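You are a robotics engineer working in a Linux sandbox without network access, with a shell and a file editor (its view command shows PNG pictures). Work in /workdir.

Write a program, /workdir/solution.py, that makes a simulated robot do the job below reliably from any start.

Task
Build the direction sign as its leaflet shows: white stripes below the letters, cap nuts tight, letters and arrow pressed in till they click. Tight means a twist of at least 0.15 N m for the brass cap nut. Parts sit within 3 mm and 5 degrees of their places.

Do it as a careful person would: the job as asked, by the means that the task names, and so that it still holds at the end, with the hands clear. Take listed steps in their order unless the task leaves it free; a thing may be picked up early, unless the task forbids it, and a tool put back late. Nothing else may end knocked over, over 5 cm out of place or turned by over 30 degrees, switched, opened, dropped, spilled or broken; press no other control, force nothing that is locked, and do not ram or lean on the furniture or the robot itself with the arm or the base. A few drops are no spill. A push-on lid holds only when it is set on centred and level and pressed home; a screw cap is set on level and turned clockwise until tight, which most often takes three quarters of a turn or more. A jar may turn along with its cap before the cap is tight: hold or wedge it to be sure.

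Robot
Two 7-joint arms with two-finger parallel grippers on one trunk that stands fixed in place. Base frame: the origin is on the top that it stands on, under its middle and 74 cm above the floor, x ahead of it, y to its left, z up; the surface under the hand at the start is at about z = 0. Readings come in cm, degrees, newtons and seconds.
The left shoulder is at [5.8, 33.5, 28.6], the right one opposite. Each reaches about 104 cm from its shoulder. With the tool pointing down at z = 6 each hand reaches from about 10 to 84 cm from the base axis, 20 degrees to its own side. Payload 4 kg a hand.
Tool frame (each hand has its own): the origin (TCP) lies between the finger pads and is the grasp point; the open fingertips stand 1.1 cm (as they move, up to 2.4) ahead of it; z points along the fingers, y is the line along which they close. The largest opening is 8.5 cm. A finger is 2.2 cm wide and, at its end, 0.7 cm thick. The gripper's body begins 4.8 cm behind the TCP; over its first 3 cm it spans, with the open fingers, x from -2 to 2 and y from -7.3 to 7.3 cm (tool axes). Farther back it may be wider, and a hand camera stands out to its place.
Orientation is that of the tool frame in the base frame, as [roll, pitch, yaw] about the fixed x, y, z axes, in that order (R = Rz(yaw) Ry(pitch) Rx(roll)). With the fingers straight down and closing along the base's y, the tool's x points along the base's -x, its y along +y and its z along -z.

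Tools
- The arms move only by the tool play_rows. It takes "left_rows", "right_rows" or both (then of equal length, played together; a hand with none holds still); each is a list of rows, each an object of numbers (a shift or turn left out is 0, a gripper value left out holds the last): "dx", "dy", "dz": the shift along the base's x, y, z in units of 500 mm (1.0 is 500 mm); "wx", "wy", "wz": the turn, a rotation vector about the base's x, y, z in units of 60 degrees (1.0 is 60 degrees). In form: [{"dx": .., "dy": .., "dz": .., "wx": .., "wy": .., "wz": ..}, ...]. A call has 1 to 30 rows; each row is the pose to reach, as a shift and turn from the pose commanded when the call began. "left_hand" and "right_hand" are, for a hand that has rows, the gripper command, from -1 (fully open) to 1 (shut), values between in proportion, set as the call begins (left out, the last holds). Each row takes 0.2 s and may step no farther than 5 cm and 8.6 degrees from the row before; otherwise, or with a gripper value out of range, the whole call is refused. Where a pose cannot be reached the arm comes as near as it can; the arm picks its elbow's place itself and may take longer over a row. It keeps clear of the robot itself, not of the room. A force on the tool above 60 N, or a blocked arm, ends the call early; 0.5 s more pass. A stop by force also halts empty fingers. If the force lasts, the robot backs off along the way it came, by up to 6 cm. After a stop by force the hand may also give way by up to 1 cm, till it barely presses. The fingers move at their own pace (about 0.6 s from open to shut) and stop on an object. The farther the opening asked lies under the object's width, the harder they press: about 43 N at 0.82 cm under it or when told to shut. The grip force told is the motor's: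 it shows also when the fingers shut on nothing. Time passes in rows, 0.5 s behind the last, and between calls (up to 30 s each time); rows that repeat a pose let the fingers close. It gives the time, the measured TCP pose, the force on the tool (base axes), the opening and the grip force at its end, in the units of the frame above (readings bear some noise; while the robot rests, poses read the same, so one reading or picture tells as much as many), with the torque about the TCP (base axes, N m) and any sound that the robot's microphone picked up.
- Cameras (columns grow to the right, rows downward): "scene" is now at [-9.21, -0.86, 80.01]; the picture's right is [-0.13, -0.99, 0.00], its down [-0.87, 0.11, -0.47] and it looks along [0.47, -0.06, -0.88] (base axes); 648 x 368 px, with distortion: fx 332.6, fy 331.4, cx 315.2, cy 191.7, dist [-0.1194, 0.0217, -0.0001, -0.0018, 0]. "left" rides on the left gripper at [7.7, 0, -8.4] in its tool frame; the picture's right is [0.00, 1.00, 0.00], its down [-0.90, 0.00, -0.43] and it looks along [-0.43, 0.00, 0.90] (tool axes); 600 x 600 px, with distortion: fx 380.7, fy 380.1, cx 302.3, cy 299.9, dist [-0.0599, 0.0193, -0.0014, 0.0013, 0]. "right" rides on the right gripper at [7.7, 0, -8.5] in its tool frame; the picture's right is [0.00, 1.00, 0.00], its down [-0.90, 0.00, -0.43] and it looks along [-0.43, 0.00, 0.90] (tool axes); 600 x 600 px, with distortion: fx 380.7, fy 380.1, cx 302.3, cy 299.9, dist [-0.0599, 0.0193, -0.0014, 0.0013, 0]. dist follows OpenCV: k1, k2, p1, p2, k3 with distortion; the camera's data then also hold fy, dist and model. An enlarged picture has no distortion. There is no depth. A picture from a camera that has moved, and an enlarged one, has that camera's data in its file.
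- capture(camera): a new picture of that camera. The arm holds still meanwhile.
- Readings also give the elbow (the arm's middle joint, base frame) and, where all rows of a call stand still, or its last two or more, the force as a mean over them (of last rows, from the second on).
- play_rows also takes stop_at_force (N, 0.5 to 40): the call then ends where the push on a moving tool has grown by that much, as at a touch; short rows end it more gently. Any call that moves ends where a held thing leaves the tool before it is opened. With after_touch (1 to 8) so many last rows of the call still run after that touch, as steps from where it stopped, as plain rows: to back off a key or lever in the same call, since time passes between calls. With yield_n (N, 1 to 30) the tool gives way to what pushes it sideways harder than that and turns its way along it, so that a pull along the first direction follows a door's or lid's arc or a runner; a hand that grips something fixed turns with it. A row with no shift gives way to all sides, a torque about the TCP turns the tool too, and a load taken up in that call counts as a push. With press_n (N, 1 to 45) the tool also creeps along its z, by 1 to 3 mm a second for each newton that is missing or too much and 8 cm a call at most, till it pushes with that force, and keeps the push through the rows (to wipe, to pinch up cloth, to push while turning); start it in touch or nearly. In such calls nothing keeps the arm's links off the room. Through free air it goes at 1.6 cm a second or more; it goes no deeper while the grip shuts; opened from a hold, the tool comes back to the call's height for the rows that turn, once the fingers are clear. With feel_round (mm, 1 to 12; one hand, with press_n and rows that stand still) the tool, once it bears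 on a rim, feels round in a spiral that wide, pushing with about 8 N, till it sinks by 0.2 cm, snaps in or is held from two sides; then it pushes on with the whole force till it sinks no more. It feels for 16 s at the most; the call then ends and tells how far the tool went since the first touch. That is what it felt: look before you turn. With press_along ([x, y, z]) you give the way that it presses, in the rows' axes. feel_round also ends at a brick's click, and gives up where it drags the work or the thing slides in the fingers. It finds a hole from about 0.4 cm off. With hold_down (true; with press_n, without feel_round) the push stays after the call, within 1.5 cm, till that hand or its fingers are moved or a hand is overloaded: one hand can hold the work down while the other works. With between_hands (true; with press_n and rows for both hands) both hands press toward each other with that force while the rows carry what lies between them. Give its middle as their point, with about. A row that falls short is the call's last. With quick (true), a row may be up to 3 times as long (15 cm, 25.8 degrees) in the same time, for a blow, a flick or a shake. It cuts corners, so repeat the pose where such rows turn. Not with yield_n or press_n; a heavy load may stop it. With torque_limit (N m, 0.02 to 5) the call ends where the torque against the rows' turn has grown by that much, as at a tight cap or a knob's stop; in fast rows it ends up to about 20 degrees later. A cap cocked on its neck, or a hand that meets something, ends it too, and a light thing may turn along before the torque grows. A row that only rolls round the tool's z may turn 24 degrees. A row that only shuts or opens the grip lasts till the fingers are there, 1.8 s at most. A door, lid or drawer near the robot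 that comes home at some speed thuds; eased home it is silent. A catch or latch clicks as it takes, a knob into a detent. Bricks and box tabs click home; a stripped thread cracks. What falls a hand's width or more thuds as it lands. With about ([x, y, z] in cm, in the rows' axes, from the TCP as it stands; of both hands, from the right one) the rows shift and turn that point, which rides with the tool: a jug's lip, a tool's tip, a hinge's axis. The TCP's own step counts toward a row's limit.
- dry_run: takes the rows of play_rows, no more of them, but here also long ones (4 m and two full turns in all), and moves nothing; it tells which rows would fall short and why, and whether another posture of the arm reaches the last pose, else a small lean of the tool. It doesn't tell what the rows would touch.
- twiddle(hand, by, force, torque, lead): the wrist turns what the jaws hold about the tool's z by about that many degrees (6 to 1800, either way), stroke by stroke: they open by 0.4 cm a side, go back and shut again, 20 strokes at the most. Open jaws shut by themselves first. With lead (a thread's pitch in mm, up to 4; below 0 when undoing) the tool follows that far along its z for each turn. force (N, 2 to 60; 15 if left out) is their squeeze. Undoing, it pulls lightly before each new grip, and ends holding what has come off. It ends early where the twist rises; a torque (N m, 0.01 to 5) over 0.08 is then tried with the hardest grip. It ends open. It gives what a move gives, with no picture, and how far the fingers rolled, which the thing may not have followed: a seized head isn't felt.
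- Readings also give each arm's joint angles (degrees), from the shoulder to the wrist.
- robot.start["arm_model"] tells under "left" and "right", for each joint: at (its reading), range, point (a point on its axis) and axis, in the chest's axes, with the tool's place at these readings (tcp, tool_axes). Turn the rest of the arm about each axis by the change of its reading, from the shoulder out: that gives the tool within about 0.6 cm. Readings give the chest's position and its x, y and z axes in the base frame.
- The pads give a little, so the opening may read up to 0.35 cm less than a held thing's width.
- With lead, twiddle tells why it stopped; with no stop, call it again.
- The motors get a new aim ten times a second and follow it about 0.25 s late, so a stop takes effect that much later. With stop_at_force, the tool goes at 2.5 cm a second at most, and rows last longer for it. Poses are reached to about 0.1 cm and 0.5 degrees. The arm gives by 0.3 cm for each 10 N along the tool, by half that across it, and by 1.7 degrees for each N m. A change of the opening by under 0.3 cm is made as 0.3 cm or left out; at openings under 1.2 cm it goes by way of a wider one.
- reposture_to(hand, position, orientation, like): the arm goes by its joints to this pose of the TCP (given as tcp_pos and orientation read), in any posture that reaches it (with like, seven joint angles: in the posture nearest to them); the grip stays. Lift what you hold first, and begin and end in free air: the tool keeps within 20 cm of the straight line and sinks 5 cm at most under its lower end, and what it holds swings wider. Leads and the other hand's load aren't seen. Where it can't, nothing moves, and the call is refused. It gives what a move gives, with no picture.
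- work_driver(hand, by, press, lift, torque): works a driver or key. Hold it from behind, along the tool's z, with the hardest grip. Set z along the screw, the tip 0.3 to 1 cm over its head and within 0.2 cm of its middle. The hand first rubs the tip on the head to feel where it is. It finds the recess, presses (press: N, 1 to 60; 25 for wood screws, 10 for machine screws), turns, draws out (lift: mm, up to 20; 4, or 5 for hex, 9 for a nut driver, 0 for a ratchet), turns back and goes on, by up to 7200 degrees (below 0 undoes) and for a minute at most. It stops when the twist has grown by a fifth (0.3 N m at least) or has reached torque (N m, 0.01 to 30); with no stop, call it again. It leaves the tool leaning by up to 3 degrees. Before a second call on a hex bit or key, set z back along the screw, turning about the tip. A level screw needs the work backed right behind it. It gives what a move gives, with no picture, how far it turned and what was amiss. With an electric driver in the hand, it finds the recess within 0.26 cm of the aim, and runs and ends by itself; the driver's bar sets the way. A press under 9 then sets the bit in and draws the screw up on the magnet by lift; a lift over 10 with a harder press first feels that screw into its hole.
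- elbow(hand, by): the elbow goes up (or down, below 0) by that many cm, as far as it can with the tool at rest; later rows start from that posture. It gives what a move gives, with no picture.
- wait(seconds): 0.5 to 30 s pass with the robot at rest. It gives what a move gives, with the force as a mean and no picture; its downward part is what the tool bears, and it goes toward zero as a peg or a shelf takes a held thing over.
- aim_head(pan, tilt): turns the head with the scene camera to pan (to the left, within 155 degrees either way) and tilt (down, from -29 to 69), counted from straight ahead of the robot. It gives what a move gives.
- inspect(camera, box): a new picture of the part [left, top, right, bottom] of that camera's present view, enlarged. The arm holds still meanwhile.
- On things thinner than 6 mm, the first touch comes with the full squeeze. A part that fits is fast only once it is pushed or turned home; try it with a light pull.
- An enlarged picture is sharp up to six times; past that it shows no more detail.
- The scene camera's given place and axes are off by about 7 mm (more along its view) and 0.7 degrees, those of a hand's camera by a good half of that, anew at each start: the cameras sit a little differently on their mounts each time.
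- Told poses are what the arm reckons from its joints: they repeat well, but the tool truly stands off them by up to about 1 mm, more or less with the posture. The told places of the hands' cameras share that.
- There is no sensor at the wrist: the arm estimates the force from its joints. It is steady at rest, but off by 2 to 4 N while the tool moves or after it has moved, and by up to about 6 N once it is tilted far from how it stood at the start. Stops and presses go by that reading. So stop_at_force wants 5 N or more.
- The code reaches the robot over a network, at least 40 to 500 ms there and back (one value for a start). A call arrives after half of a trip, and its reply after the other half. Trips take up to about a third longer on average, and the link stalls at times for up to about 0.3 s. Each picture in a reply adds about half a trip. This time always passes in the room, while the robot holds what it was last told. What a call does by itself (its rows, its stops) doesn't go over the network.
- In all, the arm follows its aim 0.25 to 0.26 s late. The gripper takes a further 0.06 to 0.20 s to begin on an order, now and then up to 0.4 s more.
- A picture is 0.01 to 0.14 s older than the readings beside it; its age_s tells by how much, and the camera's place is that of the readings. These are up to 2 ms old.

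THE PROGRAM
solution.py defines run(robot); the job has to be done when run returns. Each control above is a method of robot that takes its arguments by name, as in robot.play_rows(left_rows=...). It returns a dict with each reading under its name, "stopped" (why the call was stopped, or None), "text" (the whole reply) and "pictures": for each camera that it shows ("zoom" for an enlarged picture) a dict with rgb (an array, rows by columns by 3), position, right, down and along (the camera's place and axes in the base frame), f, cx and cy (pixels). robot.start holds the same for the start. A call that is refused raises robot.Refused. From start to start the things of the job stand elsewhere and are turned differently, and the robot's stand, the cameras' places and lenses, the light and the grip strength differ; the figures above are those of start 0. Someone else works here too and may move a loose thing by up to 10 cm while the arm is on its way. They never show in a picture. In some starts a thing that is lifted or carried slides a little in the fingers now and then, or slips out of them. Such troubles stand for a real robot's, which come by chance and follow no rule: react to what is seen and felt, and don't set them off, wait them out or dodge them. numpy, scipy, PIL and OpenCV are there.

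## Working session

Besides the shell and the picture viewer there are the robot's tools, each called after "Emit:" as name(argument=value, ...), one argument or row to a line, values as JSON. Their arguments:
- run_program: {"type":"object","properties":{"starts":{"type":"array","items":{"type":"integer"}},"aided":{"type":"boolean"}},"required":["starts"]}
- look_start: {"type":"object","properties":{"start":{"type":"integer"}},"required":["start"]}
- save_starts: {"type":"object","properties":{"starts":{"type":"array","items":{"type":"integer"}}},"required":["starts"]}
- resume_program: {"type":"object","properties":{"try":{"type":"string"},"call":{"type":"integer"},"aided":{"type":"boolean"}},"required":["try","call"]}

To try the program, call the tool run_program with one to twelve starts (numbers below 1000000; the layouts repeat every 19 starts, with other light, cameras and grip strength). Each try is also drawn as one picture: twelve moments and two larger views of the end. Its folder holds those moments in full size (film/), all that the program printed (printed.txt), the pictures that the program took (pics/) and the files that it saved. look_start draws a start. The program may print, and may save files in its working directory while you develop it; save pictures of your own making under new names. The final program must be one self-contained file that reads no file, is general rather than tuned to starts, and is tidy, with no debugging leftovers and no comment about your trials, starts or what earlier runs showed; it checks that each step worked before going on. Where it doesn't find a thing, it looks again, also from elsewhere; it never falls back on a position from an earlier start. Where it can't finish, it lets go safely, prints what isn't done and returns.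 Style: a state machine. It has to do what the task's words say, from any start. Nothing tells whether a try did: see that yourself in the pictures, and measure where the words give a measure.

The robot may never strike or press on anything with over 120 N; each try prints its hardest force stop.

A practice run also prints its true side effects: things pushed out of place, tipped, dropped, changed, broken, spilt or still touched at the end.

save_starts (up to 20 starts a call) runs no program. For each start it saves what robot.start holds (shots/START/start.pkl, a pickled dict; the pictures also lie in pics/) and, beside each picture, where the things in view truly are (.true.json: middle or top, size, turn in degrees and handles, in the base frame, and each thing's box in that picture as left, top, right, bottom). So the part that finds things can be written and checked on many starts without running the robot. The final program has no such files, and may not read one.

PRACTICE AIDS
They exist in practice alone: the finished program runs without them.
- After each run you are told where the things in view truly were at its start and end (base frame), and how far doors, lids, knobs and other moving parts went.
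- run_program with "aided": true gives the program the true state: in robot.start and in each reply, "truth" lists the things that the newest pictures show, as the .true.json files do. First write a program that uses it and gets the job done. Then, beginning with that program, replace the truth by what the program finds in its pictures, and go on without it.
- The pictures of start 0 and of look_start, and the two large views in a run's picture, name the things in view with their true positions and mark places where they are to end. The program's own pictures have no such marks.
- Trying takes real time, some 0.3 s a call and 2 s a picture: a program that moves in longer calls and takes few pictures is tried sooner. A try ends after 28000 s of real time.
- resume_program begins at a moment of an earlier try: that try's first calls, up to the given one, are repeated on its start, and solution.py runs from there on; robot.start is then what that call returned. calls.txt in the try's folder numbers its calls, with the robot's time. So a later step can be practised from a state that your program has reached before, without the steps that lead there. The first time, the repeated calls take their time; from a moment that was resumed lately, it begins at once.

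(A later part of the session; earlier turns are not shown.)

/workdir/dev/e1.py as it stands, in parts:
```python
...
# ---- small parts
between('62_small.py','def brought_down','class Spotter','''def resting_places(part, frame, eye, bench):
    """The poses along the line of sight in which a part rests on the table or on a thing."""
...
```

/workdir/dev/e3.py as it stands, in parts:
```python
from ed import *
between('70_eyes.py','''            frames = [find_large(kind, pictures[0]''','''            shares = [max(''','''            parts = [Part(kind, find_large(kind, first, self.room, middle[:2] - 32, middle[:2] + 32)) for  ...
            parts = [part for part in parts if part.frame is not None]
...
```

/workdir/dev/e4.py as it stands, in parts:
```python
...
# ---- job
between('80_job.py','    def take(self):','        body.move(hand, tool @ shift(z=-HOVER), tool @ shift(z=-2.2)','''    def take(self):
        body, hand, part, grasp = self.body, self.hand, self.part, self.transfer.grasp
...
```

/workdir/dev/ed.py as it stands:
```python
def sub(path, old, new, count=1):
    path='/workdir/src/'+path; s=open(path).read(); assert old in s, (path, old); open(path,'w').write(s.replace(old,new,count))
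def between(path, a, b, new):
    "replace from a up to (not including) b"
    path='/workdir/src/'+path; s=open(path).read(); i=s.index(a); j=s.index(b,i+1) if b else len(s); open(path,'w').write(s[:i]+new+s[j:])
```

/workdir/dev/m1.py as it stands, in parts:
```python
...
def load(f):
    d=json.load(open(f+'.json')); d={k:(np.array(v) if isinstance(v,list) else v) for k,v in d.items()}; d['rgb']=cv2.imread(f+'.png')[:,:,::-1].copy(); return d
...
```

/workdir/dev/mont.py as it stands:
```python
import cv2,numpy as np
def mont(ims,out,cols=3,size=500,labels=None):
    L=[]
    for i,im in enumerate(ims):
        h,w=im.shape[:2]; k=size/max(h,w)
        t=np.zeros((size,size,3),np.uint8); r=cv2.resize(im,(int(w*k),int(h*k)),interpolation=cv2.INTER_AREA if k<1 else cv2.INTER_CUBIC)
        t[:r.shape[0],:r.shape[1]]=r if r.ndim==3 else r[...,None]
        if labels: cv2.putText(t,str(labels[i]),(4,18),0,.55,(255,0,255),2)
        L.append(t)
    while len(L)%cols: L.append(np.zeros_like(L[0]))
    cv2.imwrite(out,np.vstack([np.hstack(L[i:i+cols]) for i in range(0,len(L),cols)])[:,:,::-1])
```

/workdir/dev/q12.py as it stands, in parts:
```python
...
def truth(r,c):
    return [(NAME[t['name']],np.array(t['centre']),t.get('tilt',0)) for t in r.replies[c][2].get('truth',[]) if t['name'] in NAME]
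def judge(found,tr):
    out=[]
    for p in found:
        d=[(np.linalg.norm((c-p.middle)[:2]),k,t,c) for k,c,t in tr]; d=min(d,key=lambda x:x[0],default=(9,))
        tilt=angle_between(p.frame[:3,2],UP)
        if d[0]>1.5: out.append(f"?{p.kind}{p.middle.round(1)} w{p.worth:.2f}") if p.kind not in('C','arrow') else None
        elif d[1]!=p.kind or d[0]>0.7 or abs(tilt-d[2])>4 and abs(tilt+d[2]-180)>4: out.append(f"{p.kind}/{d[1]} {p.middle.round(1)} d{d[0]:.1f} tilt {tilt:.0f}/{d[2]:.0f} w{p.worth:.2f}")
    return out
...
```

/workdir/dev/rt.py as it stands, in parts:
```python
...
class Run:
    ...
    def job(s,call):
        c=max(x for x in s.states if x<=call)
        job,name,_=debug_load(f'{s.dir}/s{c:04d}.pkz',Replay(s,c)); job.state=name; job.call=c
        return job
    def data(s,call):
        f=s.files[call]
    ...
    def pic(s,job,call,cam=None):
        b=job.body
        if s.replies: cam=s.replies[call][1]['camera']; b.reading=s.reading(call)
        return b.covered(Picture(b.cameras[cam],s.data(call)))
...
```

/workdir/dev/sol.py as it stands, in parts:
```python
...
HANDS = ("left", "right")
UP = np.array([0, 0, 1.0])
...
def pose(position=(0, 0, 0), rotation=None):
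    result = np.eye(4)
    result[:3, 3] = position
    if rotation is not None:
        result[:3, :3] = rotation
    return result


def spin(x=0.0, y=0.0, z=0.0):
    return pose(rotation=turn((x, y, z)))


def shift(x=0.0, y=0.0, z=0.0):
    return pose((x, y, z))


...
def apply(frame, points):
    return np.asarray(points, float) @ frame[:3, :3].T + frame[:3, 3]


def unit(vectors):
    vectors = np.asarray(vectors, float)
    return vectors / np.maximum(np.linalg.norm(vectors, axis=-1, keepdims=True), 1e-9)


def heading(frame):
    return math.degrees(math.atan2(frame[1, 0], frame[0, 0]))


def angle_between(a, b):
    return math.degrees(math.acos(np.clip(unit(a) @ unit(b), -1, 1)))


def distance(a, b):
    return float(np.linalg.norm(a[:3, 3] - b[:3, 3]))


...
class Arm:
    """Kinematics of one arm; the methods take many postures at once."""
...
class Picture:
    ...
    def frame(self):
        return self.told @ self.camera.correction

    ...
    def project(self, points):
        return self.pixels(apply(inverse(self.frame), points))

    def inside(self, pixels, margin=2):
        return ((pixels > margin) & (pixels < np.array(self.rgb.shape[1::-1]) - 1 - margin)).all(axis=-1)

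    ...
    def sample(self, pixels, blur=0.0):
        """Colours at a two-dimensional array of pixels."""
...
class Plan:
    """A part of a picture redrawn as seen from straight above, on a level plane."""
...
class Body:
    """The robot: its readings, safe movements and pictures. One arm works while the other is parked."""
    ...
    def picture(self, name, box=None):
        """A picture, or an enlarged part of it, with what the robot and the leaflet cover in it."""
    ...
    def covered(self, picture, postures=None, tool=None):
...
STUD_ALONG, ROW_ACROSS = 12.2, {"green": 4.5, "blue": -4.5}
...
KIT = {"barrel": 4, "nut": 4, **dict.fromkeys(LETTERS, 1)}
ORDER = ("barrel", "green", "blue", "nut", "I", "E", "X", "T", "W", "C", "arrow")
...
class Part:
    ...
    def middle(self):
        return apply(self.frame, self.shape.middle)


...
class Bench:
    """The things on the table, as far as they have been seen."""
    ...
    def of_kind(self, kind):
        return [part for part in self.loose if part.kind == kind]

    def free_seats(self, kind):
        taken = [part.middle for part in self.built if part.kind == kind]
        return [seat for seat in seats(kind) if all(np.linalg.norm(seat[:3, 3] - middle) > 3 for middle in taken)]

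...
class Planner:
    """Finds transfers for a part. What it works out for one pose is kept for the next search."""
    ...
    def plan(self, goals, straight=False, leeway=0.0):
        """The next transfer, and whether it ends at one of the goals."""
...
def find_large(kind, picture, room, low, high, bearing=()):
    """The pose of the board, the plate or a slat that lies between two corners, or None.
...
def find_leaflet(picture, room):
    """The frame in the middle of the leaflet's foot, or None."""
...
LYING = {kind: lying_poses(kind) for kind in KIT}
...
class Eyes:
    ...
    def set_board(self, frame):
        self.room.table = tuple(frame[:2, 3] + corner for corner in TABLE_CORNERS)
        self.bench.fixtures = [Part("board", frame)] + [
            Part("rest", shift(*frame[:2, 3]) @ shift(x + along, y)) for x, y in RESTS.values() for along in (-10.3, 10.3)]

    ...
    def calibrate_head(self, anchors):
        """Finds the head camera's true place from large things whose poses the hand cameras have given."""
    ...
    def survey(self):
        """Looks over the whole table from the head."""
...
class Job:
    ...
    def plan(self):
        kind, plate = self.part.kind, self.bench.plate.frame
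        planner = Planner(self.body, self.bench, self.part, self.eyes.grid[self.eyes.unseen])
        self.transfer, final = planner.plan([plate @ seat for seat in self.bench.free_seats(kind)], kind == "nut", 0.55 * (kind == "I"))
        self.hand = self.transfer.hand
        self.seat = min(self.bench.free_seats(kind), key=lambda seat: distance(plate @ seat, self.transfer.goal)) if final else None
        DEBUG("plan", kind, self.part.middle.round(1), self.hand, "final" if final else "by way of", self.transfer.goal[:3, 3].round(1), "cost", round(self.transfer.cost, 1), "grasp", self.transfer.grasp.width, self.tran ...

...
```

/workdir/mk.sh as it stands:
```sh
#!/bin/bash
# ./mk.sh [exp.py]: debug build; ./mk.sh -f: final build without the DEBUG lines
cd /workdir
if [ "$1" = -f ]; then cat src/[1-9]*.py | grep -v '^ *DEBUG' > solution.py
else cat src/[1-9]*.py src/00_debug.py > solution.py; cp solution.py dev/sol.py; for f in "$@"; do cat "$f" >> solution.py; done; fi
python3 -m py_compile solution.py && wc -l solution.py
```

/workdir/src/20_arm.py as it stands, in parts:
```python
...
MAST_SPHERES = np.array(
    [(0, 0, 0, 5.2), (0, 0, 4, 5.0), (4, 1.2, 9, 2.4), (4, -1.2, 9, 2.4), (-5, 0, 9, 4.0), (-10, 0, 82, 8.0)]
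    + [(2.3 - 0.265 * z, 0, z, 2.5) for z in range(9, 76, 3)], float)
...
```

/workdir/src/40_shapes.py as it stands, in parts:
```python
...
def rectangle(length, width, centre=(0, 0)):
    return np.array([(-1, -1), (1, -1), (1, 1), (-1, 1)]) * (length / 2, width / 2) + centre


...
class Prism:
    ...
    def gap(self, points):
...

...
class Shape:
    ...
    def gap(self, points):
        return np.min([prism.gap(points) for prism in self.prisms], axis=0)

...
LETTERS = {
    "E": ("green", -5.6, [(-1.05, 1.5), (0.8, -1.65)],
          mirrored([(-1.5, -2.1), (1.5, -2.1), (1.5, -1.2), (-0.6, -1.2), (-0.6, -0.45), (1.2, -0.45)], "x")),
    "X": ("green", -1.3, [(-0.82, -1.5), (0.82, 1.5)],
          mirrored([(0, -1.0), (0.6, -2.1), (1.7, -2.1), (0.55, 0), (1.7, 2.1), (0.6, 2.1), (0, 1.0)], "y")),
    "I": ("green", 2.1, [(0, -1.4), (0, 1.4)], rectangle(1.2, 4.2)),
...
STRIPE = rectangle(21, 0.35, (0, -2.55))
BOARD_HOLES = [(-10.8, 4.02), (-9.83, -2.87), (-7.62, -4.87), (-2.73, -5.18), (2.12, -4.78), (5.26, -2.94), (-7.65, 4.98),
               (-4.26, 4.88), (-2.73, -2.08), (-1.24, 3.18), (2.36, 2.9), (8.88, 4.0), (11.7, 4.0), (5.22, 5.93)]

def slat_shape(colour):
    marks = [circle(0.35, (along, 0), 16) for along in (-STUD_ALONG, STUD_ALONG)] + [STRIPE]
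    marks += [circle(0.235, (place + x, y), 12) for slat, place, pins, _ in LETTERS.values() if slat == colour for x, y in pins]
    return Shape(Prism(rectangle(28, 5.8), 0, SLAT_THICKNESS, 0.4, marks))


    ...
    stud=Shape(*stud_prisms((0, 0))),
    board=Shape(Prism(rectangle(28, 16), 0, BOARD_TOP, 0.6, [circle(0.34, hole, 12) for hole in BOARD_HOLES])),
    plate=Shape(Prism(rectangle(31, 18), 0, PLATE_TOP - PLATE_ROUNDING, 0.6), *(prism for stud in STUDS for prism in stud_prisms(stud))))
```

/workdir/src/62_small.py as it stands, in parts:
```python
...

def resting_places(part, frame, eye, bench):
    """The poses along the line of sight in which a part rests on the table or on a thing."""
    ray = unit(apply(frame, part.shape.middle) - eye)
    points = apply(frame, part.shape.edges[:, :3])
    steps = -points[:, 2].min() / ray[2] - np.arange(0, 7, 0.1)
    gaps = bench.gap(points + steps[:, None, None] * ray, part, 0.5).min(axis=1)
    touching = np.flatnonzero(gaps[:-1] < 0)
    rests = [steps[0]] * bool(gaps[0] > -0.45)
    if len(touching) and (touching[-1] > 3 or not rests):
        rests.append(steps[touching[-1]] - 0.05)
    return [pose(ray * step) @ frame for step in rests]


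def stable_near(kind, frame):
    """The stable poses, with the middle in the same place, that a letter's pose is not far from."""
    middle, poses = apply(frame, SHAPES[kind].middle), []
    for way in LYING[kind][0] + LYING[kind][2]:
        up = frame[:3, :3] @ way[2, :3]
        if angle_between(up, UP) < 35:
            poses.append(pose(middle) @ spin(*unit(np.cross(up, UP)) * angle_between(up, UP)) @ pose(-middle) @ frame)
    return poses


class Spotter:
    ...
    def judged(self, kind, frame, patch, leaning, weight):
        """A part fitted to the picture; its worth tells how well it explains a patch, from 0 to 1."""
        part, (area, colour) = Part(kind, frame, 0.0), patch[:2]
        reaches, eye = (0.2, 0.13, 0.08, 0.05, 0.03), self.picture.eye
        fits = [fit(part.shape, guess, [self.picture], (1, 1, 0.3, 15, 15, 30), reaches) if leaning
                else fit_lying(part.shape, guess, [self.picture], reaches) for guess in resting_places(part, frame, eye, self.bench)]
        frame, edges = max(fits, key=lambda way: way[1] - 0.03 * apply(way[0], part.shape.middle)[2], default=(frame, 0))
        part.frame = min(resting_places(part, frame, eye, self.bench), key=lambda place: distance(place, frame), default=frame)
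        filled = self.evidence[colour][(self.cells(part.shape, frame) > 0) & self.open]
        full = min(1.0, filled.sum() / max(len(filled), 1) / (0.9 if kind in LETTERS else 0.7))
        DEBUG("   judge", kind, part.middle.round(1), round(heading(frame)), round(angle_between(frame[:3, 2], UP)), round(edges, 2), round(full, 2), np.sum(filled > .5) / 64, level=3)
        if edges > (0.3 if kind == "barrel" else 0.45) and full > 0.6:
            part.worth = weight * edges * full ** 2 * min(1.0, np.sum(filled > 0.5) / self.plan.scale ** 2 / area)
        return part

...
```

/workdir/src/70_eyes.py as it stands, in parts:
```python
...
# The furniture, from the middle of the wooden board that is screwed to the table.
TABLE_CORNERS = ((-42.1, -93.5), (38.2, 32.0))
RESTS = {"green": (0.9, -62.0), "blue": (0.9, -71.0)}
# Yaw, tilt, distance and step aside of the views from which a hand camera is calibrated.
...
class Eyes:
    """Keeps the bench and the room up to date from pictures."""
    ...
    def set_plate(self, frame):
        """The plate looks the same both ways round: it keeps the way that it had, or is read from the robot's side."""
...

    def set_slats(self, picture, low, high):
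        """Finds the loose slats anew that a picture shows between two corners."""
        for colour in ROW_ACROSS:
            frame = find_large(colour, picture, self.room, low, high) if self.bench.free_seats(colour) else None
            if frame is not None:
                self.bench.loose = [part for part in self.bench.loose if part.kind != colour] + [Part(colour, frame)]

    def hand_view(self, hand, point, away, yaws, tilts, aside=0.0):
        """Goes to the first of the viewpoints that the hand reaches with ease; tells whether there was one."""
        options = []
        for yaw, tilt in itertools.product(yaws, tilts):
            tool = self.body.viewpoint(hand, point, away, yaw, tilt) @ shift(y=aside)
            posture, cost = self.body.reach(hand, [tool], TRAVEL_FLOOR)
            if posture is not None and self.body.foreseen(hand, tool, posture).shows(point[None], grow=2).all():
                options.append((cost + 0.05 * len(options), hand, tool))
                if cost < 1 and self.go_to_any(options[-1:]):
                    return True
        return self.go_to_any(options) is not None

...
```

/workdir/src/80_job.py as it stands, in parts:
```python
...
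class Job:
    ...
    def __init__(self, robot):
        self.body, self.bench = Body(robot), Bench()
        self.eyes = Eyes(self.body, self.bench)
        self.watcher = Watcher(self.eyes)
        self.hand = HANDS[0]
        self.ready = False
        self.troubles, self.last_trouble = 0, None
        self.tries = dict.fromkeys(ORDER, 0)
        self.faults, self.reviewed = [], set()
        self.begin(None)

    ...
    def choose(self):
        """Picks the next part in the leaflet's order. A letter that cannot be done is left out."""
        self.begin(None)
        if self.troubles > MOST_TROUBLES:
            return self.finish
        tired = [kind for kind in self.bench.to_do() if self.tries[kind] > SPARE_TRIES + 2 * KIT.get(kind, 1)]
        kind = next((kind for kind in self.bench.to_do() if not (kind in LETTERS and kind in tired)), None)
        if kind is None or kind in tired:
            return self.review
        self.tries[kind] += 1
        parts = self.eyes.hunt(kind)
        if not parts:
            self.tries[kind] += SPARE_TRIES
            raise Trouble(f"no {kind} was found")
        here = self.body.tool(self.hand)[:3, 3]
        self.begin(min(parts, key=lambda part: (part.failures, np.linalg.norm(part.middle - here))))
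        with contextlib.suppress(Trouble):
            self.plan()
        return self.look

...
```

View /workdir/view/a.png

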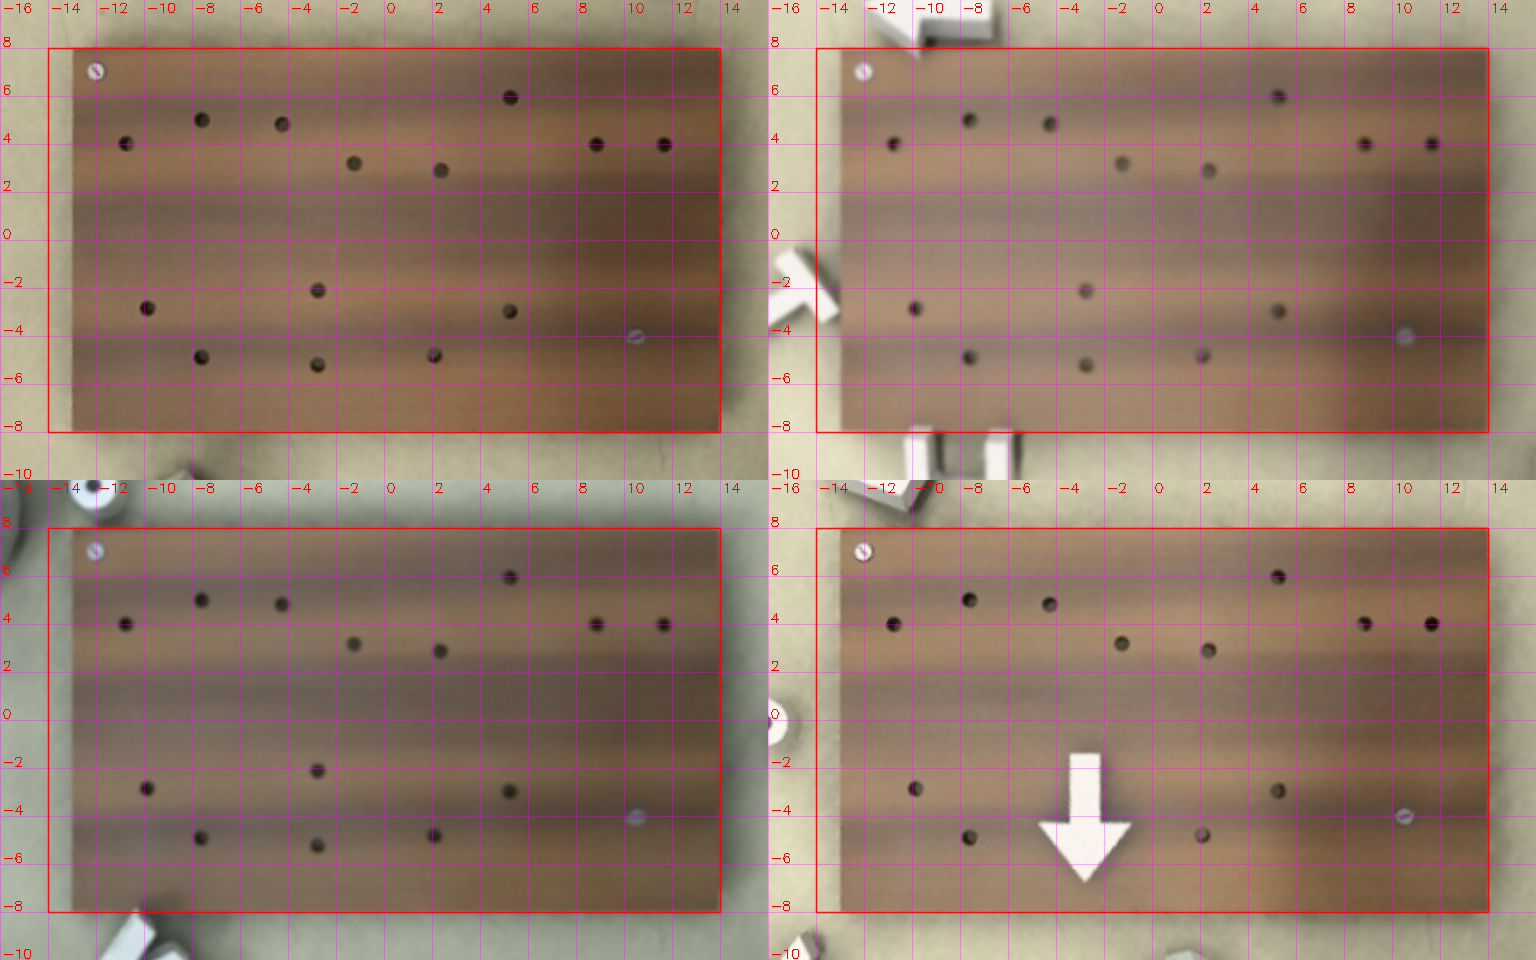

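```bash
cd /workdir/dev; python3 - <<'E'
from ed import *
import re
s=open('/workdir/src/40_shapes.py').read()
i=s.index('BOARD_HOLES = '); j=s.index('\n\n\ndef slat_shape')
H=eval(s[i+14:j]); H=[(round(x-0.5,2),y) for x,y in H]
s=s[:i]+'BOARD_HOLES = ['+', '.join(map(str,H[:7]))+',\n               '+', '.join(map(str,H[7:]))+']'+s[j:]
s=s.replace('rectangle(28, 16)','rectangle(27, 16)')
open('/workdir/src/40_shapes.py','w').write(s)
sub('70_eyes.py','((-42.1, -93.5), (38.2, 32.0))','((-42.6, -93.5), (37.7, 32.0))')
sub('70_eyes.py','{"green": (0.9, -62.0), "blue": (0.9, -71.0)}','{"green": (0.4, -62.0), "blue": (0.4, -71.0)}')
between('62_small.py','def resting_places','def stable_near','''def resting_places(part, frame, eye, bench):
    """The poses along the line of sight in which a part rests on the table, on a thing or with its pins in a thing."""
    ray = unit(apply(frame, part.shape.middle) - eye)
    points = apply(frame, part.shape.edges[:, :3])
    steps = -points[:, 2].min() / ray[2] - np.arange(0, 7, 0.1)
    gaps = bench.gap(points + steps[:, None, None] * ray, part, 0.5)
    rests = [steps[0]] * bool(gaps[0].min() > -0.45)
    upright = part.kind in LETTERS and frame[2, 2] > 0.99
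    for bearing in (gaps, gaps[:, :len(part.shape.prisms[0].edges)])[:1 + upright]:
        touching = np.flatnonzero(bearing[:-1].min(axis=1) < 0)
        if len(touching) and (touching[-1] > 3 or not rests):
            rests.append(steps[touching[-1]] - 0.05)
    return [pose(ray * step) @ frame for step in rests]


''')
sub('62_small.py','''        if edges > (0.3 if kind''','''        share = min(1.0, np.sum(filled > 0.5) / self.plan.scale ** 2 / area)
        points = apply(part.frame, part.shape.edges[:, :3])
        if leaning and share > 0.8 and not (self.bench.gap(points, part) < np.minimum(points[:, 2] - 0.01, 0.4)).any():
            weight *= 0.8       # there is nothing to lean on
        if edges > (0.3 if kind''')
sub('62_small.py','weight * edges * full ** 2 * min(1.0, np.sum(filled > 0.5) / self.plan.scale ** 2 / area)','weight * edges * full ** 2 * share')
sub('../dev/rt.py','''job.state=name; job.call=c
''','''job.state=name; job.call=c
        if s.dir.split('/')[-1]<'020' and job.bench.fixtures: job.bench.fixtures[0].frame=shift(0.5)@job.bench.fixtures[0].frame
''')
E
cd ..; ./mk.sh; cd dev; (python3 q12.py 0 2 4 6 8 > /tmp/a.txt 2>&1 &) ; python3 q12.py 1 3 5 7 9 > /tmp/b.txt 2>&1; sleep 10; cat /tmp/a.txt /tmp/b.txt | cut -c1-220
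```

```text
2591 solution.py
start 0 19 looks 21 s
2 883 ['?T[25.5 -7.9  6.2] w0.24', 'MISSING arrow[ 26.9 -14.5   5. ]']
start 2 23 looks 21 s
start 4 3 looks 1 s
6 123 ['MISSING barrel[53.8 20.4  0.9]']
start 6 5 looks 1 s
start 8 6 looks 2 s
start 1 4 looks 3 s
start 3 20 looks 17 s
start 5 4 looks 2 s
7 215 ['MISSING nut[ 46.2 -16.5   0.6]']
7 286 ['MISSING nut[ 35.9 -35.5   0.6]']
start 7 23 looks 31 s
9 460 ['MISSING nut[12.9 -9.2  0.6]']
start 9 24 looks 24 s
```

```bash
cd /workdir/dev; cat > q15.py <<'E'
from q12 import *
for s in map(int,sys.argv[1:]):
    r=Run(f'019_start{s}'); c=r.states[1]; j=r.job(c); e,be,b=j.eyes,j.bench,j.body; t0=time.time()
    wides=[x for x in r.files if x<=c and r.replies[x][0]=='capture' and r.replies[x][1]['camera']=='scene']
    tiles=[x for x in r.files if x<=c and r.replies[x][0]=='inspect' and r.replies[x][1]['camera']=='scene']
    e.set_board(be.fixtures[0].frame)
    tr=r.replies[wides[-1]][2]['truth']
    anchors=[be.fixtures[0]]+[Part(k,shift(*[t for t in tr if t['name'].startswith(k)][0]['centre'][:2],1.6)@shift(-0.1)) for k in('green','blue')]
    e.wide_views=lambda: iter([r.pic(j,wides[-1])]); e.tiles=lambda: [r.pic(j,x) for x in tiles]
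    sol.DEBUG_LEVEL=1; e.calibrate_head(anchors); sol.DEBUG_LEVEL=0
    be.loose=[]; e.survey()
    T=truth(r,wides[-1]); found=[p for p in be.loose if p.kind in KIT]
    err=[min(np.linalg.norm((c-p.middle)[:2]) for k,c,t in T) for p in found]
    print('start',s,len(found),'found; median err',np.median(err).round(2),[b for b in judge(found,T)],'missing',[(k,c[:2].tolist()) for k,c,t in T if not any(p.kind==k and np.linalg.norm((c-p.middle)[:2])<1.5 for p in found)],[(p.kind,p.middle.round(1).tolist()) for p in be.loose if p.kind not in KIT],round(time.time()-t0))
E
(python3 q15.py 0 2 4 6 8 > /tmp/a.txt 2>&1 &) ; python3 q15.py 1 3 5 7 9 > /tmp/b.txt 2>&1; sleep 15; cat /tmp/a.txt /tmp/b.txt | grep -v ^large | cut -c1-420
```

```text
head 3 [ 0.457 -0.207  1.24   0.288  0.16  -0.405] 0.9
start 0 16 found; median err 0.14 ['?I[ 8.9 -0.7  1.1] w0.30'] missing [] [('green', [37.1, -38.0, 2.0]), ('blue', [37.1, -47.0, 1.9])] 9
head 3 [-0.177  0.221  0.515  0.044 -0.35  -0.407] 0.72
start 2 16 found; median err 0.18 [] missing [] [('green', [36.9, -38.1, 1.9]), ('blue', [37.2, -47.0, 1.9])] 16
head 2 [-0.035 -0.112 -0.192  0.077  0.007  0.565] 0.75
start 4 13 found; median err 0.19 [] missing [('nut', [20.2, -53.3])] [('green', [27.2, -38.0, 1.9])] 10
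head 3 [-0.078  0.005 -1.308 -0.356  0.356  0.003] 0.83
start 6 16 found; median err 0.1 ['barrel/barrel [54.5 20.5  0.9] d0.7 tilt 0/0 w0.26'] missing [] [('green', [37.1, -42.9, 1.9]), ('blue', [37.3, -51.8, 1.9])] 14
head 3 [-0.042 -0.377 -0.383  0.053 -0.089  0.223] 0.55
start 8 16 found; median err 0.06 [] missing [] [('green', [37.1, -42.8, 1.9]), ('blue', [38.6, -53.6, -0.7])] 17
head 3 [ 0.143 -0.935 -0.352  0.261  0.399 -0.479] 1.33
start 1 15 found; median err 0.19 [] missing [('nut', [19.2, -62.1])] [('green', [37.4, -52.8, 1.9]), ('blue', [37.4, -62.1, 1.9])] 11
head 3 [-0.401  0.634  0.398 -0.142 -0.911 -0.607] 0.61
start 3 16 found; median err 0.24 ['?I[ 9.  -0.8  0.6] w0.36'] missing [] [('green', [37.2, -33.0, 1.9]), ('blue', [37.2, -42.1, 1.9])] 14
head 3 [-0.487  0.554  0.064 -0.352 -0.64   0.203] 1.62
start 5 16 found; median err 0.19 ['E/E [16.1 11.8  1.4] d0.3 tilt 21/0 w0.78', 'barrel/barrel [ 49.1 -11.4   1. ] d0.4 tilt 90/0 w0.32', '?I[8.9 0.8 1.4] w0.39'] missing [] [('green', [37.0, -43.1, 1.9]), ('blue', [37.1, -52.1, 1.9])] 16
head 3 [-0.696 -0.549 -1.773 -0.071 -0.427 -0.512] 1.38
start 7 17 found; median err 0.17 ['?I[ 9.1 -0.7  0.6] w0.31', '?barrel[8.7 2.  0.9] w0.31'] missing [] [('green', [37.2, -42.9, 1.9]), ('blue', [37.3, -51.8, 1.9])] 15
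head 3 [-0.304 -0.157 -0.41  -0.055 -0.498 -0.241] 0.7
start 9 16 found; median err 0.25 ['barrel/barrel [36.7 32.3  1. ] d0.3 tilt 90/0 w0.24', 'barrel/barrel [48.2 -9.2  1. ] d0.3 tilt 90/0 w0.34'] missing [] [('green', [37.0, -43.0, 1.9]), ('blue', [37.2, -52.0, 1.9])] 14
```

```bash
cd /workdir/dev; cat > q16.py <<'E'
from q12 import *
ims=[]
for s in (7,0):
    r=Run(f'019_start{s}'); c=r.states[1]; j=r.job(c)
    tiles=[x for x in r.files if x<=c and r.replies[x][0]=='inspect' and r.replies[x][1]['camera']=='scene']
    for x in tiles:
        p=r.pic(j,x)
        if p.inside(p.project(np.array([[8,0,1.]])),40)[0]:
            P=Plan(p,(-6,-10),(16,10),1.0,25); im=p.sample(p.project(P.cells)).astype(np.uint8); im[~P.visible]=im[~P.visible]*0.7+(70,0,0); ims.append(im); break
mont(ims,'/workdir/view/a.png',cols=2,size=550)
E
python3 q16.py
```

```text
(no output)
```

View /workdir/view/a.png

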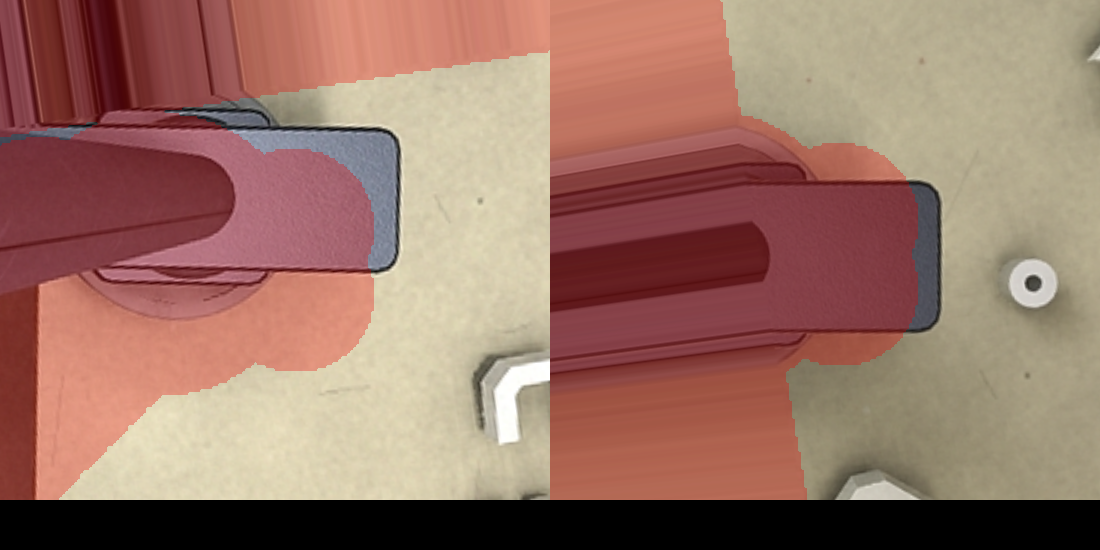

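```bash
cd /workdir/dev; python3 - <<'E'
from t import *
import glob
for s in range(19):
    st=pickle.load(open(f'../shots/{s}/start.pkl','rb')); p=st['pictures']['scene']
    A=[Arm(h,st).shoulder.round(1) for h in HANDS]
    print(s,np.round(p['position'],1),st['head pan, tilt'],st['chest position'],A, round(p['f']))
E
cat > q16.py <<'E'
from q12 import *
ims=[]
for s in range(10):
    r=Run(f'019_start{s}'); c=r.states[1]; j=r.job(c)
    x=[x for x in r.files if x<=c and r.replies[x][0]=='capture' and r.replies[x][1]['camera']=='scene'][-1]
    p=r.pic(j,x); print(s,p.told[:3,3].round(1))
    P=Plan(p,(-12,-12),(14,12),1.0,12); im=p.sample(p.project(P.cells)).astype(np.uint8); im[~P.visible]=im[~P.visible]*0.8+(50,0,0); ims.append(im)
mont(ims,'/workdir/view/a.png',cols=5,size=310)
E
python3 q16.py
```

```text
0 [-9.2 -0.9 80. ] [-7.3, 61.8] [-0.01, -0.0, 28.58] [array([ 6. , 33. , 28.6]), array([  6. , -33. ,  28.6])] 333
1 [-9.9 -2.3 79.7] [-20.7, 64.3] [-0.0, 0.01, 28.57] [array([ 6. , 33. , 28.6]), array([  6. , -33. ,  28.6])] 343
2 [-10.2  -1.5  79.3] [-14.3, 68.1] [0.01, 0.01, 28.59] [array([ 6. , 33. , 28.6]), array([  6. , -33. ,  28.6])] 278
3 [-10.    1.2  79.4] [11.2, 67.0] [-0.01, 0.0, 28.58] [array([ 6. , 33. , 28.6]), array([  6. , -33. ,  28.6])] 326
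4 [-10.1  -0.1  79.2] [-1.1, 68.8] [-0.01, 0.0, 28.57] [array([ 6. , 33. , 28.6]), array([  6. , -33. ,  28.6])] 297
5 [-9.7 -2.9 80.1] [-24.3, 61.2] [-0.02, 0.01, 28.59] [array([ 6. , 33. , 28.6]), array([  6. , -33. ,  28.6])] 324
6 [-9.6 -1.  79.7] [-9.0, 64.4] [0.02, 0.0, 28.59] [array([ 6. , 33. , 28.6]), array([  6. , -33. ,  28.6])] 295
7 [-9.9 -0.4 79.1] [-3.6, 67.8] [-0.01, 0.02, 28.57] [array([ 6. , 33. , 28.6]), array([  6. , -33. ,  28.6])] 298
8 [-10.2  -1.1  79.2] [-10.4, 68.8] [0.0, 0.0, 28.59] [array([ 6. , 33. , 28.6]), array([  6. , -33. ,  28.6])] 321
9 [-9.7 -1.7 79.7] [-15.1, 64.5] [0.02, 0.01, 28.58] [array([ 6. , 33. , 28.6]), array([  6. , -33. ,  28.6])] 309
10 [-9.3 -1.3 80. ] [-10.9, 61.7] [0.0, -0.01, 28.59] [array([ 6. , 33. , 28.6]), array([  6. , -33. ,  28.6])] 363
11 [-9.2  0.6 80. ] [5.4, 62.1] [0.01, -0.01, 28.59] [array([ 6. , 33. , 28.6]), array([  6. , -33. ,  28.6])] 342
12 [-9.5  0.8 79.8] [6.8, 63.8] [-0.01, 0.02, 28.57] [array([ 6. , 33. , 28.6]), array([  6. , -33. ,  28.6])] 278
13 [-9.   1.2 80.3] [10.0, 59.8] [0.02, -0.01, 28.59] [array([ 6. , 33. , 28.6]), array([  6. , -33. ,  28.6])] 285
14 [-10.   -1.6  79.5] [-15.0, 66.5] [-0.0, -0.0, 28.58] [array([ 6. , 33. , 28.6]), array([  6. , -33. ,  28.6])] 300
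15 [-9.7 -2.5 79.9] [-21.5, 62.4] [-0.01, 0.0, 28.58] [array([ 6. , 33. , 28.6]), array([  6. , -33. ,  28.6])] 342
16 [-9.9 -1.6 79.6] [-15.2, 65.8] [-0.01, 0.01, 28.58] [array([ 6. , 33. , 28.6]), array([  6. , -33. ,  28.6])] 308
17 [-8.5  1.8 80.9] [13.5, 54.8] [0.02, 0.0, 28.59] [array([ 6. , 33. , 28.6]), array([  6. , -33. ,  28.6])] 289
18 [-9.5 -1.5 79.9] [-12.7, 63.0] [-0.0, 0.01, 28.58] [array([ 6. , 33. , 28.6]), array([  6. , -33. ,  28.6])] 291
0 [-9.8 -1.1 79.5]
1 [-9.8 -1.1 79.5]
2 [-9.8 -1.1 79.5]
3 [-9.8 -1.1 79.5]
4 [-9.8 -1.1 79.5]
5 [-9.8 -1.1 79.5]
6 [-9.8 -1.1 79.5]
7 [-9.7 -1.1 79.3]
8 [-9.8 -1.1 79.5]
9 [-9.8 -1.1 79.5]
```

View /workdir/view/a.png

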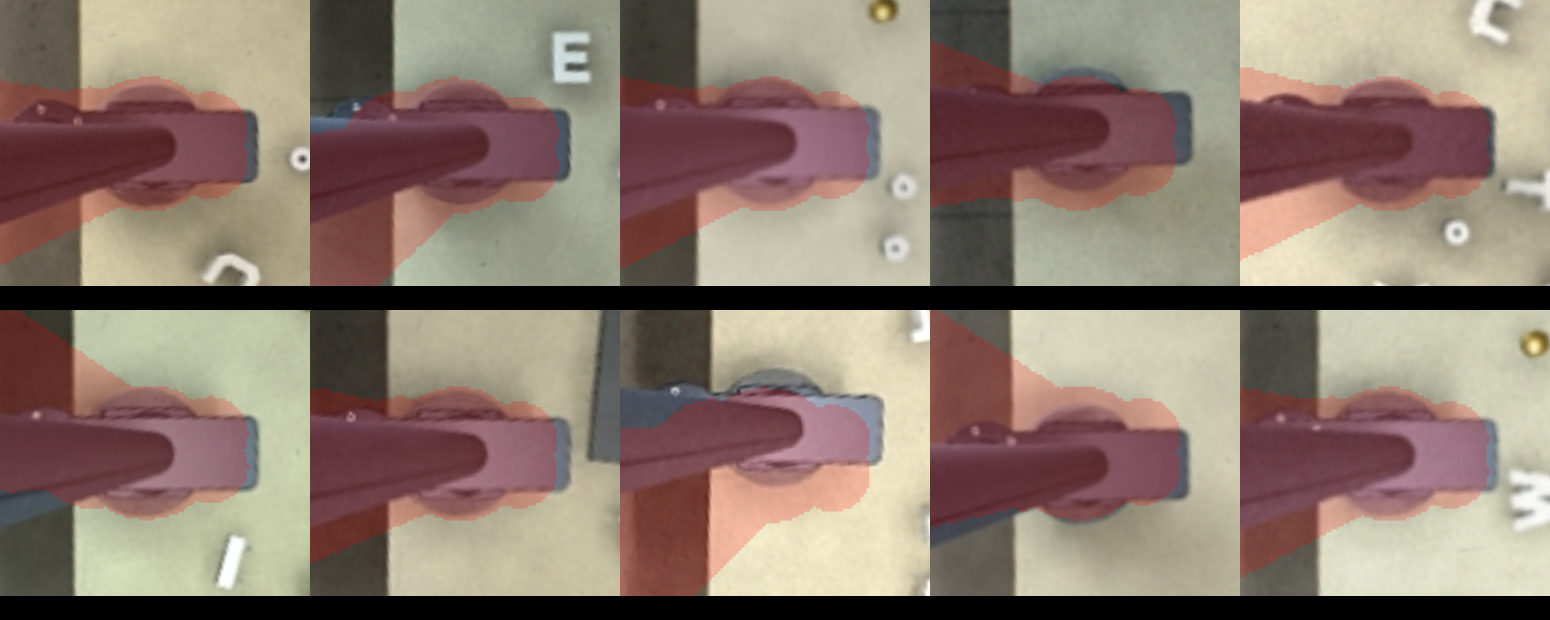

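```bash
cd /workdir/dev; python3 - <<'E'
from ed import *
sub('20_arm.py','(4, 1.2, 9, 2.4), (4, -1.2, 9, 2.4)','(5.2, 1.3, 9, 2.4), (5.2, -1.3, 9, 2.4)')
between('70_eyes.py','    def set_slats(','    def hand_view(','''    def set_slats(self, picture, low, high):
        """Finds the loose slats anew that a picture shows between two corners. The head sees them only roughly."""
        for colour in ROW_ACROSS:
            frame = find_large(colour, picture, self.room, low, high) if self.bench.free_seats(colour) else None
            if frame is None or picture.camera.name == "scene" and any(
                    angle_between(known.frame[:3, 3] - picture.eye, frame[:3, 3] - picture.eye) < 1 for known in self.bench.of_kind(colour)):
                continue
            self.bench.loose = [part for part in self.bench.loose if part.kind != colour] + [Part(colour, frame)]

''')
sub('80_job.py','''        self.tries[kind] += 1
        parts =''','''        self.tries[kind] += 1
        if self.troubles >= self.surveyed_at + 3:
            self.surveyed_at = self.troubles
            self.eyes.survey()
        parts =''')
sub('80_job.py','self.troubles, self.last_trouble = 0, None','self.troubles, self.last_trouble, self.surveyed_at = 0, None, 0')
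sub('80_job.py','(part.failures, np.linalg.norm','(part.failures, part.worth < 0.4, np.linalg.norm')
E
cd ..; ./mk.sh; cd dev; cat > plan2.py <<'E'
from t import *
import sys,glob,sol
sol.DEBUG_LEVEL=0
NAME={'standoff barrel':'barrel','brass cap nut':'nut','white pinned arrow':'arrow','green sign slat':'green','blue sign slat':'blue','dark sign backplate':'plate',**{f'white letter {k.lower()}':k for k in 'EXITWC'}}
class FR:
    class Refused(Exception): pass
    def __init__(s,st): s.start=st
def world(s):
    st=pickle.load(open(f'../shots/{s}/start.pkl','rb')); b=Body(FR(st)); be=Bench(); e=Eyes(b,be); T={}
    for f in glob.glob(f'../shots/{s}/pics/*.true.json'):
        j=json.load(open(f))
        for t in (j if isinstance(j,list) else j['things']):
            if t['name'] in NAME: T[(NAME[t['name']],*t['centre'])]=t
    g=[k for k in T if k[0]=='green'][0]; e.set_board(shift(g[1]-0.5,g[2]+62))
    b.room.leaflet=find_leaflet(b.covered(copy.copy(b.cameras['scene'].first)),b.room)
    for (k,x,y,z),t in T.items():
        if k=='plate': e.set_plate(shift(x,y)@spin(z=t['yaw'])); assert abs((heading(be.plate.frame)-t['yaw']+90)%180-90)<1; be.yaws=(round(heading(be.plate.frame)),t['yaw'])
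        elif k in ROW_ACROSS: be.loose.append(Part(k,shift(x,y,1.6)))
        else:
            w=min(LYING[k][0],key=lambda w:abs(angle_between(w[:3,2],UP)-t.get('tilt',0)))
            be.loose.append(Part(k,shift(x,y,0.6*(z>1.5))@spin(z=t['yaw']-(heading(w) if k!='I' else 0))@w))
    return b,be,e
def go(s):
    b,be,e=world(s); out=[]; t0=time.time()
    for kind in ORDER:
        while be.free_seats(kind):
            ps=be.of_kind(kind); seat=be.free_seats(kind)[0]
            if ps:
                p=ps[0]
                for k in range(3):
                    try: tr,final=Planner(b,be,p,np.zeros((0,3))).plan([be.plate.frame@x for x in be.free_seats(kind)],kind=='nut',0.57*(kind=='I'))
                    except Trouble as ex: out.append(f"!!{kind}{p.middle[:2].round()}"); break
                    g=tr.grasp
                    if not final or tr.cost>4 or kind=='I' or g.quality<0.5: out.append(f"{kind}{'' if final else '>'}{p.middle[:2].round().astype(int)}c{tr.cost:.1f}w{g.width}a{g.angle}q{g.quality:.2f}")
                    if final: seat=min(be.free_seats(kind),key=lambda x:distance(be.plate.frame@x,tr.goal)); break
                    p.frame=tr.goal
                be.loose.remove(p)
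            be.built.append(Part(kind,seat))
    print(s,be.yaws,b.room.leaflet is not None,*out,round(time.time()-t0),flush=True)
if __name__=='__main__':
    for s in map(int,sys.argv[1:]): go(s)
E
(python3 plan2.py 0 2 4 6 8 10 12 14 16 18 > /tmp/a.txt 2>&1 &) ; python3 plan2.py 1 3 5 7 9 11 13 15 17 > /tmp/b.txt 2>&1; sleep 20; cat /tmp/a.txt /tmp/b.txt | sort -n | cut -c1-300
```

```text
2596 solution.py
0 (-91, -91.0) True I[49 37]c6.6w4.2a-50q0.44 14
1 (-17, -17.0) True nut>[ 38 -69]c0.7w2.19a0q0.83 I>[16  2]c6.0w1.2a0q0.83 I[36 -4]c4.6w4.2a40q0.56 9
2 (-89, -89.0) True I[49 40]c5.5w4.2a-45q0.54 11
3 (-90, -90.0) True I>[47  8]c6.1w1.2a0q0.83 I[48  0]c4.7w4.2a-45q0.54 13
4 (-91, -91.0) True barrel[14 34]c5.2w1.88a-45q0.53 nut>[ 15 -27]c1.7w2.19a15q0.76 I[46 28]c5.0w4.2a40q0.56 14
5 (-87, 93.0) True I>[8 9]c5.9w1.2a0q0.83 I[32  2]c4.5w4.2a40q0.56 10
6 (-84, 96.0) True nut>[  5 -22]c1.8w2.19a-15q0.76 I[44 31]c4.8w4.2a40q0.56 12
7 (-90, -90.0) True I>[49  7]c6.4w4.2a90q1.00 I[46  6]c4.5w4.2a40q0.56 11
8 (-92, -92.0) True I[42  7]c4.9w4.2a-45q0.54 !!W[40. 29.] 14
9 (-92, -92.0) True I[56 30]c4.6w4.2a40q0.56 9
10 (-93, -93.0) True I>[49  1]c5.9w1.2a0q0.83 I[44  0]c4.5w4.2a40q0.56 !!X[14. 27.] T[23  5]c3.5w4.2a-24q0.45 17
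11 (-63, -63.0) True nut[ 12 -22]c4.1w2.19a0q0.83 I[33 56]c4.5w4.2a-45q0.54 8
12 (-3, -3.0) True !!nut[ 37. -15.] !!nut[ 23. -20.] I[51 30]c4.7w4.2a40q0.56 !!T[17. 36.] W[45 40]c4.0w4.2a-24q0.50 27
13 (-84, -84.0) True nut>[ 10 -22]c1.7w2.19a-15q0.76 I[40 44]c6.3w4.2a-45q0.54 19
14 (-93, -93.0) True I[63 34]c4.6w4.2a-40q0.56 X>[51 34]c5.6w4.2a-24q0.20 11
15 (-98, -98.0) True I>[20  9]c5.8w1.2a0q0.83 I[36 -4]c4.5w4.2a40q0.56 !!W[11. -2.] 13
17 (-90, -90.0) True nut>[ 17 -29]c1.7w2.19a15q0.76 I>[48 41]c6.3w1.2a0q0.83 I[48 -6]c4.9w4.2a-45q0.54 15
```

```bash
cd /workdir/dev; tail -2 /tmp/a.txt | cut -c1-300; python3 - <<'E'
from plan2 import *
for s,k in ((8,'W'),(10,'X'),(12,'T'),(15,'W'),(12,'nut')):
    b,be,e=world(s); p=be.of_kind(k)[0]
    print(s,k,fmt(p.frame),'board',be.fixtures[0].middle,'plate',fmt(be.plate.frame),'leaflet',fmt(b.room.leaflet),[(q.kind,q.middle.round(1).tolist()) for q in be.loose if q is not p and np.linalg.norm(q.middle-p.middle)<7])
E
```

```text
14 (-93, -93.0) True I[63 34]c4.6w4.2a-40q0.56 X>[51 34]c5.6w4.2a-24q0.20 11
16 (-92, -92.0) True nut>[  8 -25]c3.3w2.19a-30q0.69 I>[62 16]c6.4w1.2a0q0.83 I[20  2]c4.8w4.2a-45q0.54 W>[47 30]c6.5w4.2a24q0.23 14
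8 W [39.811 29.276  0.742] yaw 167.0 tilt 12.9 board [36.7 19.   0.7] plate [ 32.9 -13.5   0. ] yaw -92.0 tilt 0.0 leaflet [ 52.6 -12.5   0. ] yaw 0.0 tilt 0.0 []
10 X [14.4 27.3  0.8] yaw 79.0 tilt 0.0 board [36.7 14.   0.7] plate [ 32.8 -19.4   0. ] yaw -93.0 tilt 0.0 leaflet [ 52.2 -19.1   0. ] yaw 0.0 tilt 0.0 []
12 T [16.944 35.708  0.652] yaw 12.0 tilt 17.6 board [31.7 29.   0.7] plate [22.4 -0.3  0. ] yaw -3.0 tilt 0.0 leaflet [47.4 -6.1  0. ] yaw -3.0 tilt 0.0 []
15 W [10.955 -2.623  0.742] yaw 67.0 tilt 12.9 board [36.7  9.   0.7] plate [ 34.9 -26.5   0. ] yaw -98.0 tilt 0.0 leaflet [ 48.6 -26.5   0. ] yaw 0.0 tilt 0.0 []
12 nut [ 27.5 -25.5   0. ] yaw 28.0 tilt 0.0 board [31.7 29.   0.7] plate [22.4 -0.3  0. ] yaw -3.0 tilt 0.0 leaflet [47.4 -6.1  0. ] yaw -3.0 tilt 0.0 []
```

Emit:
look_start(
  start=5,
)

```text
clock: 0.0
left_tcp_pos: [44.03, 13.15, 29.23]
left_orientation: [-180.0, 0.1, 179.9]
left_force: [0.0, 0.0, 0.0]
left_ft_torque: [0.0, 0.0, 0.0]
left_gripper_width: 8.51
left_finger_force: 0.1
left_joint angles: [5.8, 20.2, -30.5, 87.6, 10.5, 74.9, 142.7]
left_elbow: [20.2, 32.2, 68.19]
right_tcp_pos: [42.82, -16.77, 27.87]
right_orientation: [180.0, 0.0, 180.0]
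right_force: [0.0, 0.0, 0.0]
right_ft_torque: [0.0, 0.0, 0.0]
right_gripper_width: 8.51
right_finger_force: 0.1
right_joint angles: [-10.0, 20.4, -46.2, 93.8, 15.3, 72.4, 140.9]
right_elbow: [19.88, -36.19, 68.19]
chest position: [-0.02, 0.01, 28.59]
chest axes: [[1.0, 0.0, 0.0], [0.0, 1.0, 0.0], [0.0, 0.0, 1.0]]
head pan, tilt: [-24.3, 61.2]
pictures: runs/020_start5/pics/000_scene.png, runs/020_start5/pics/000_right.png, runs/020_start5/pics/000_left.png
```

View /workdir/runs/020_start5/pics/000_scene.png

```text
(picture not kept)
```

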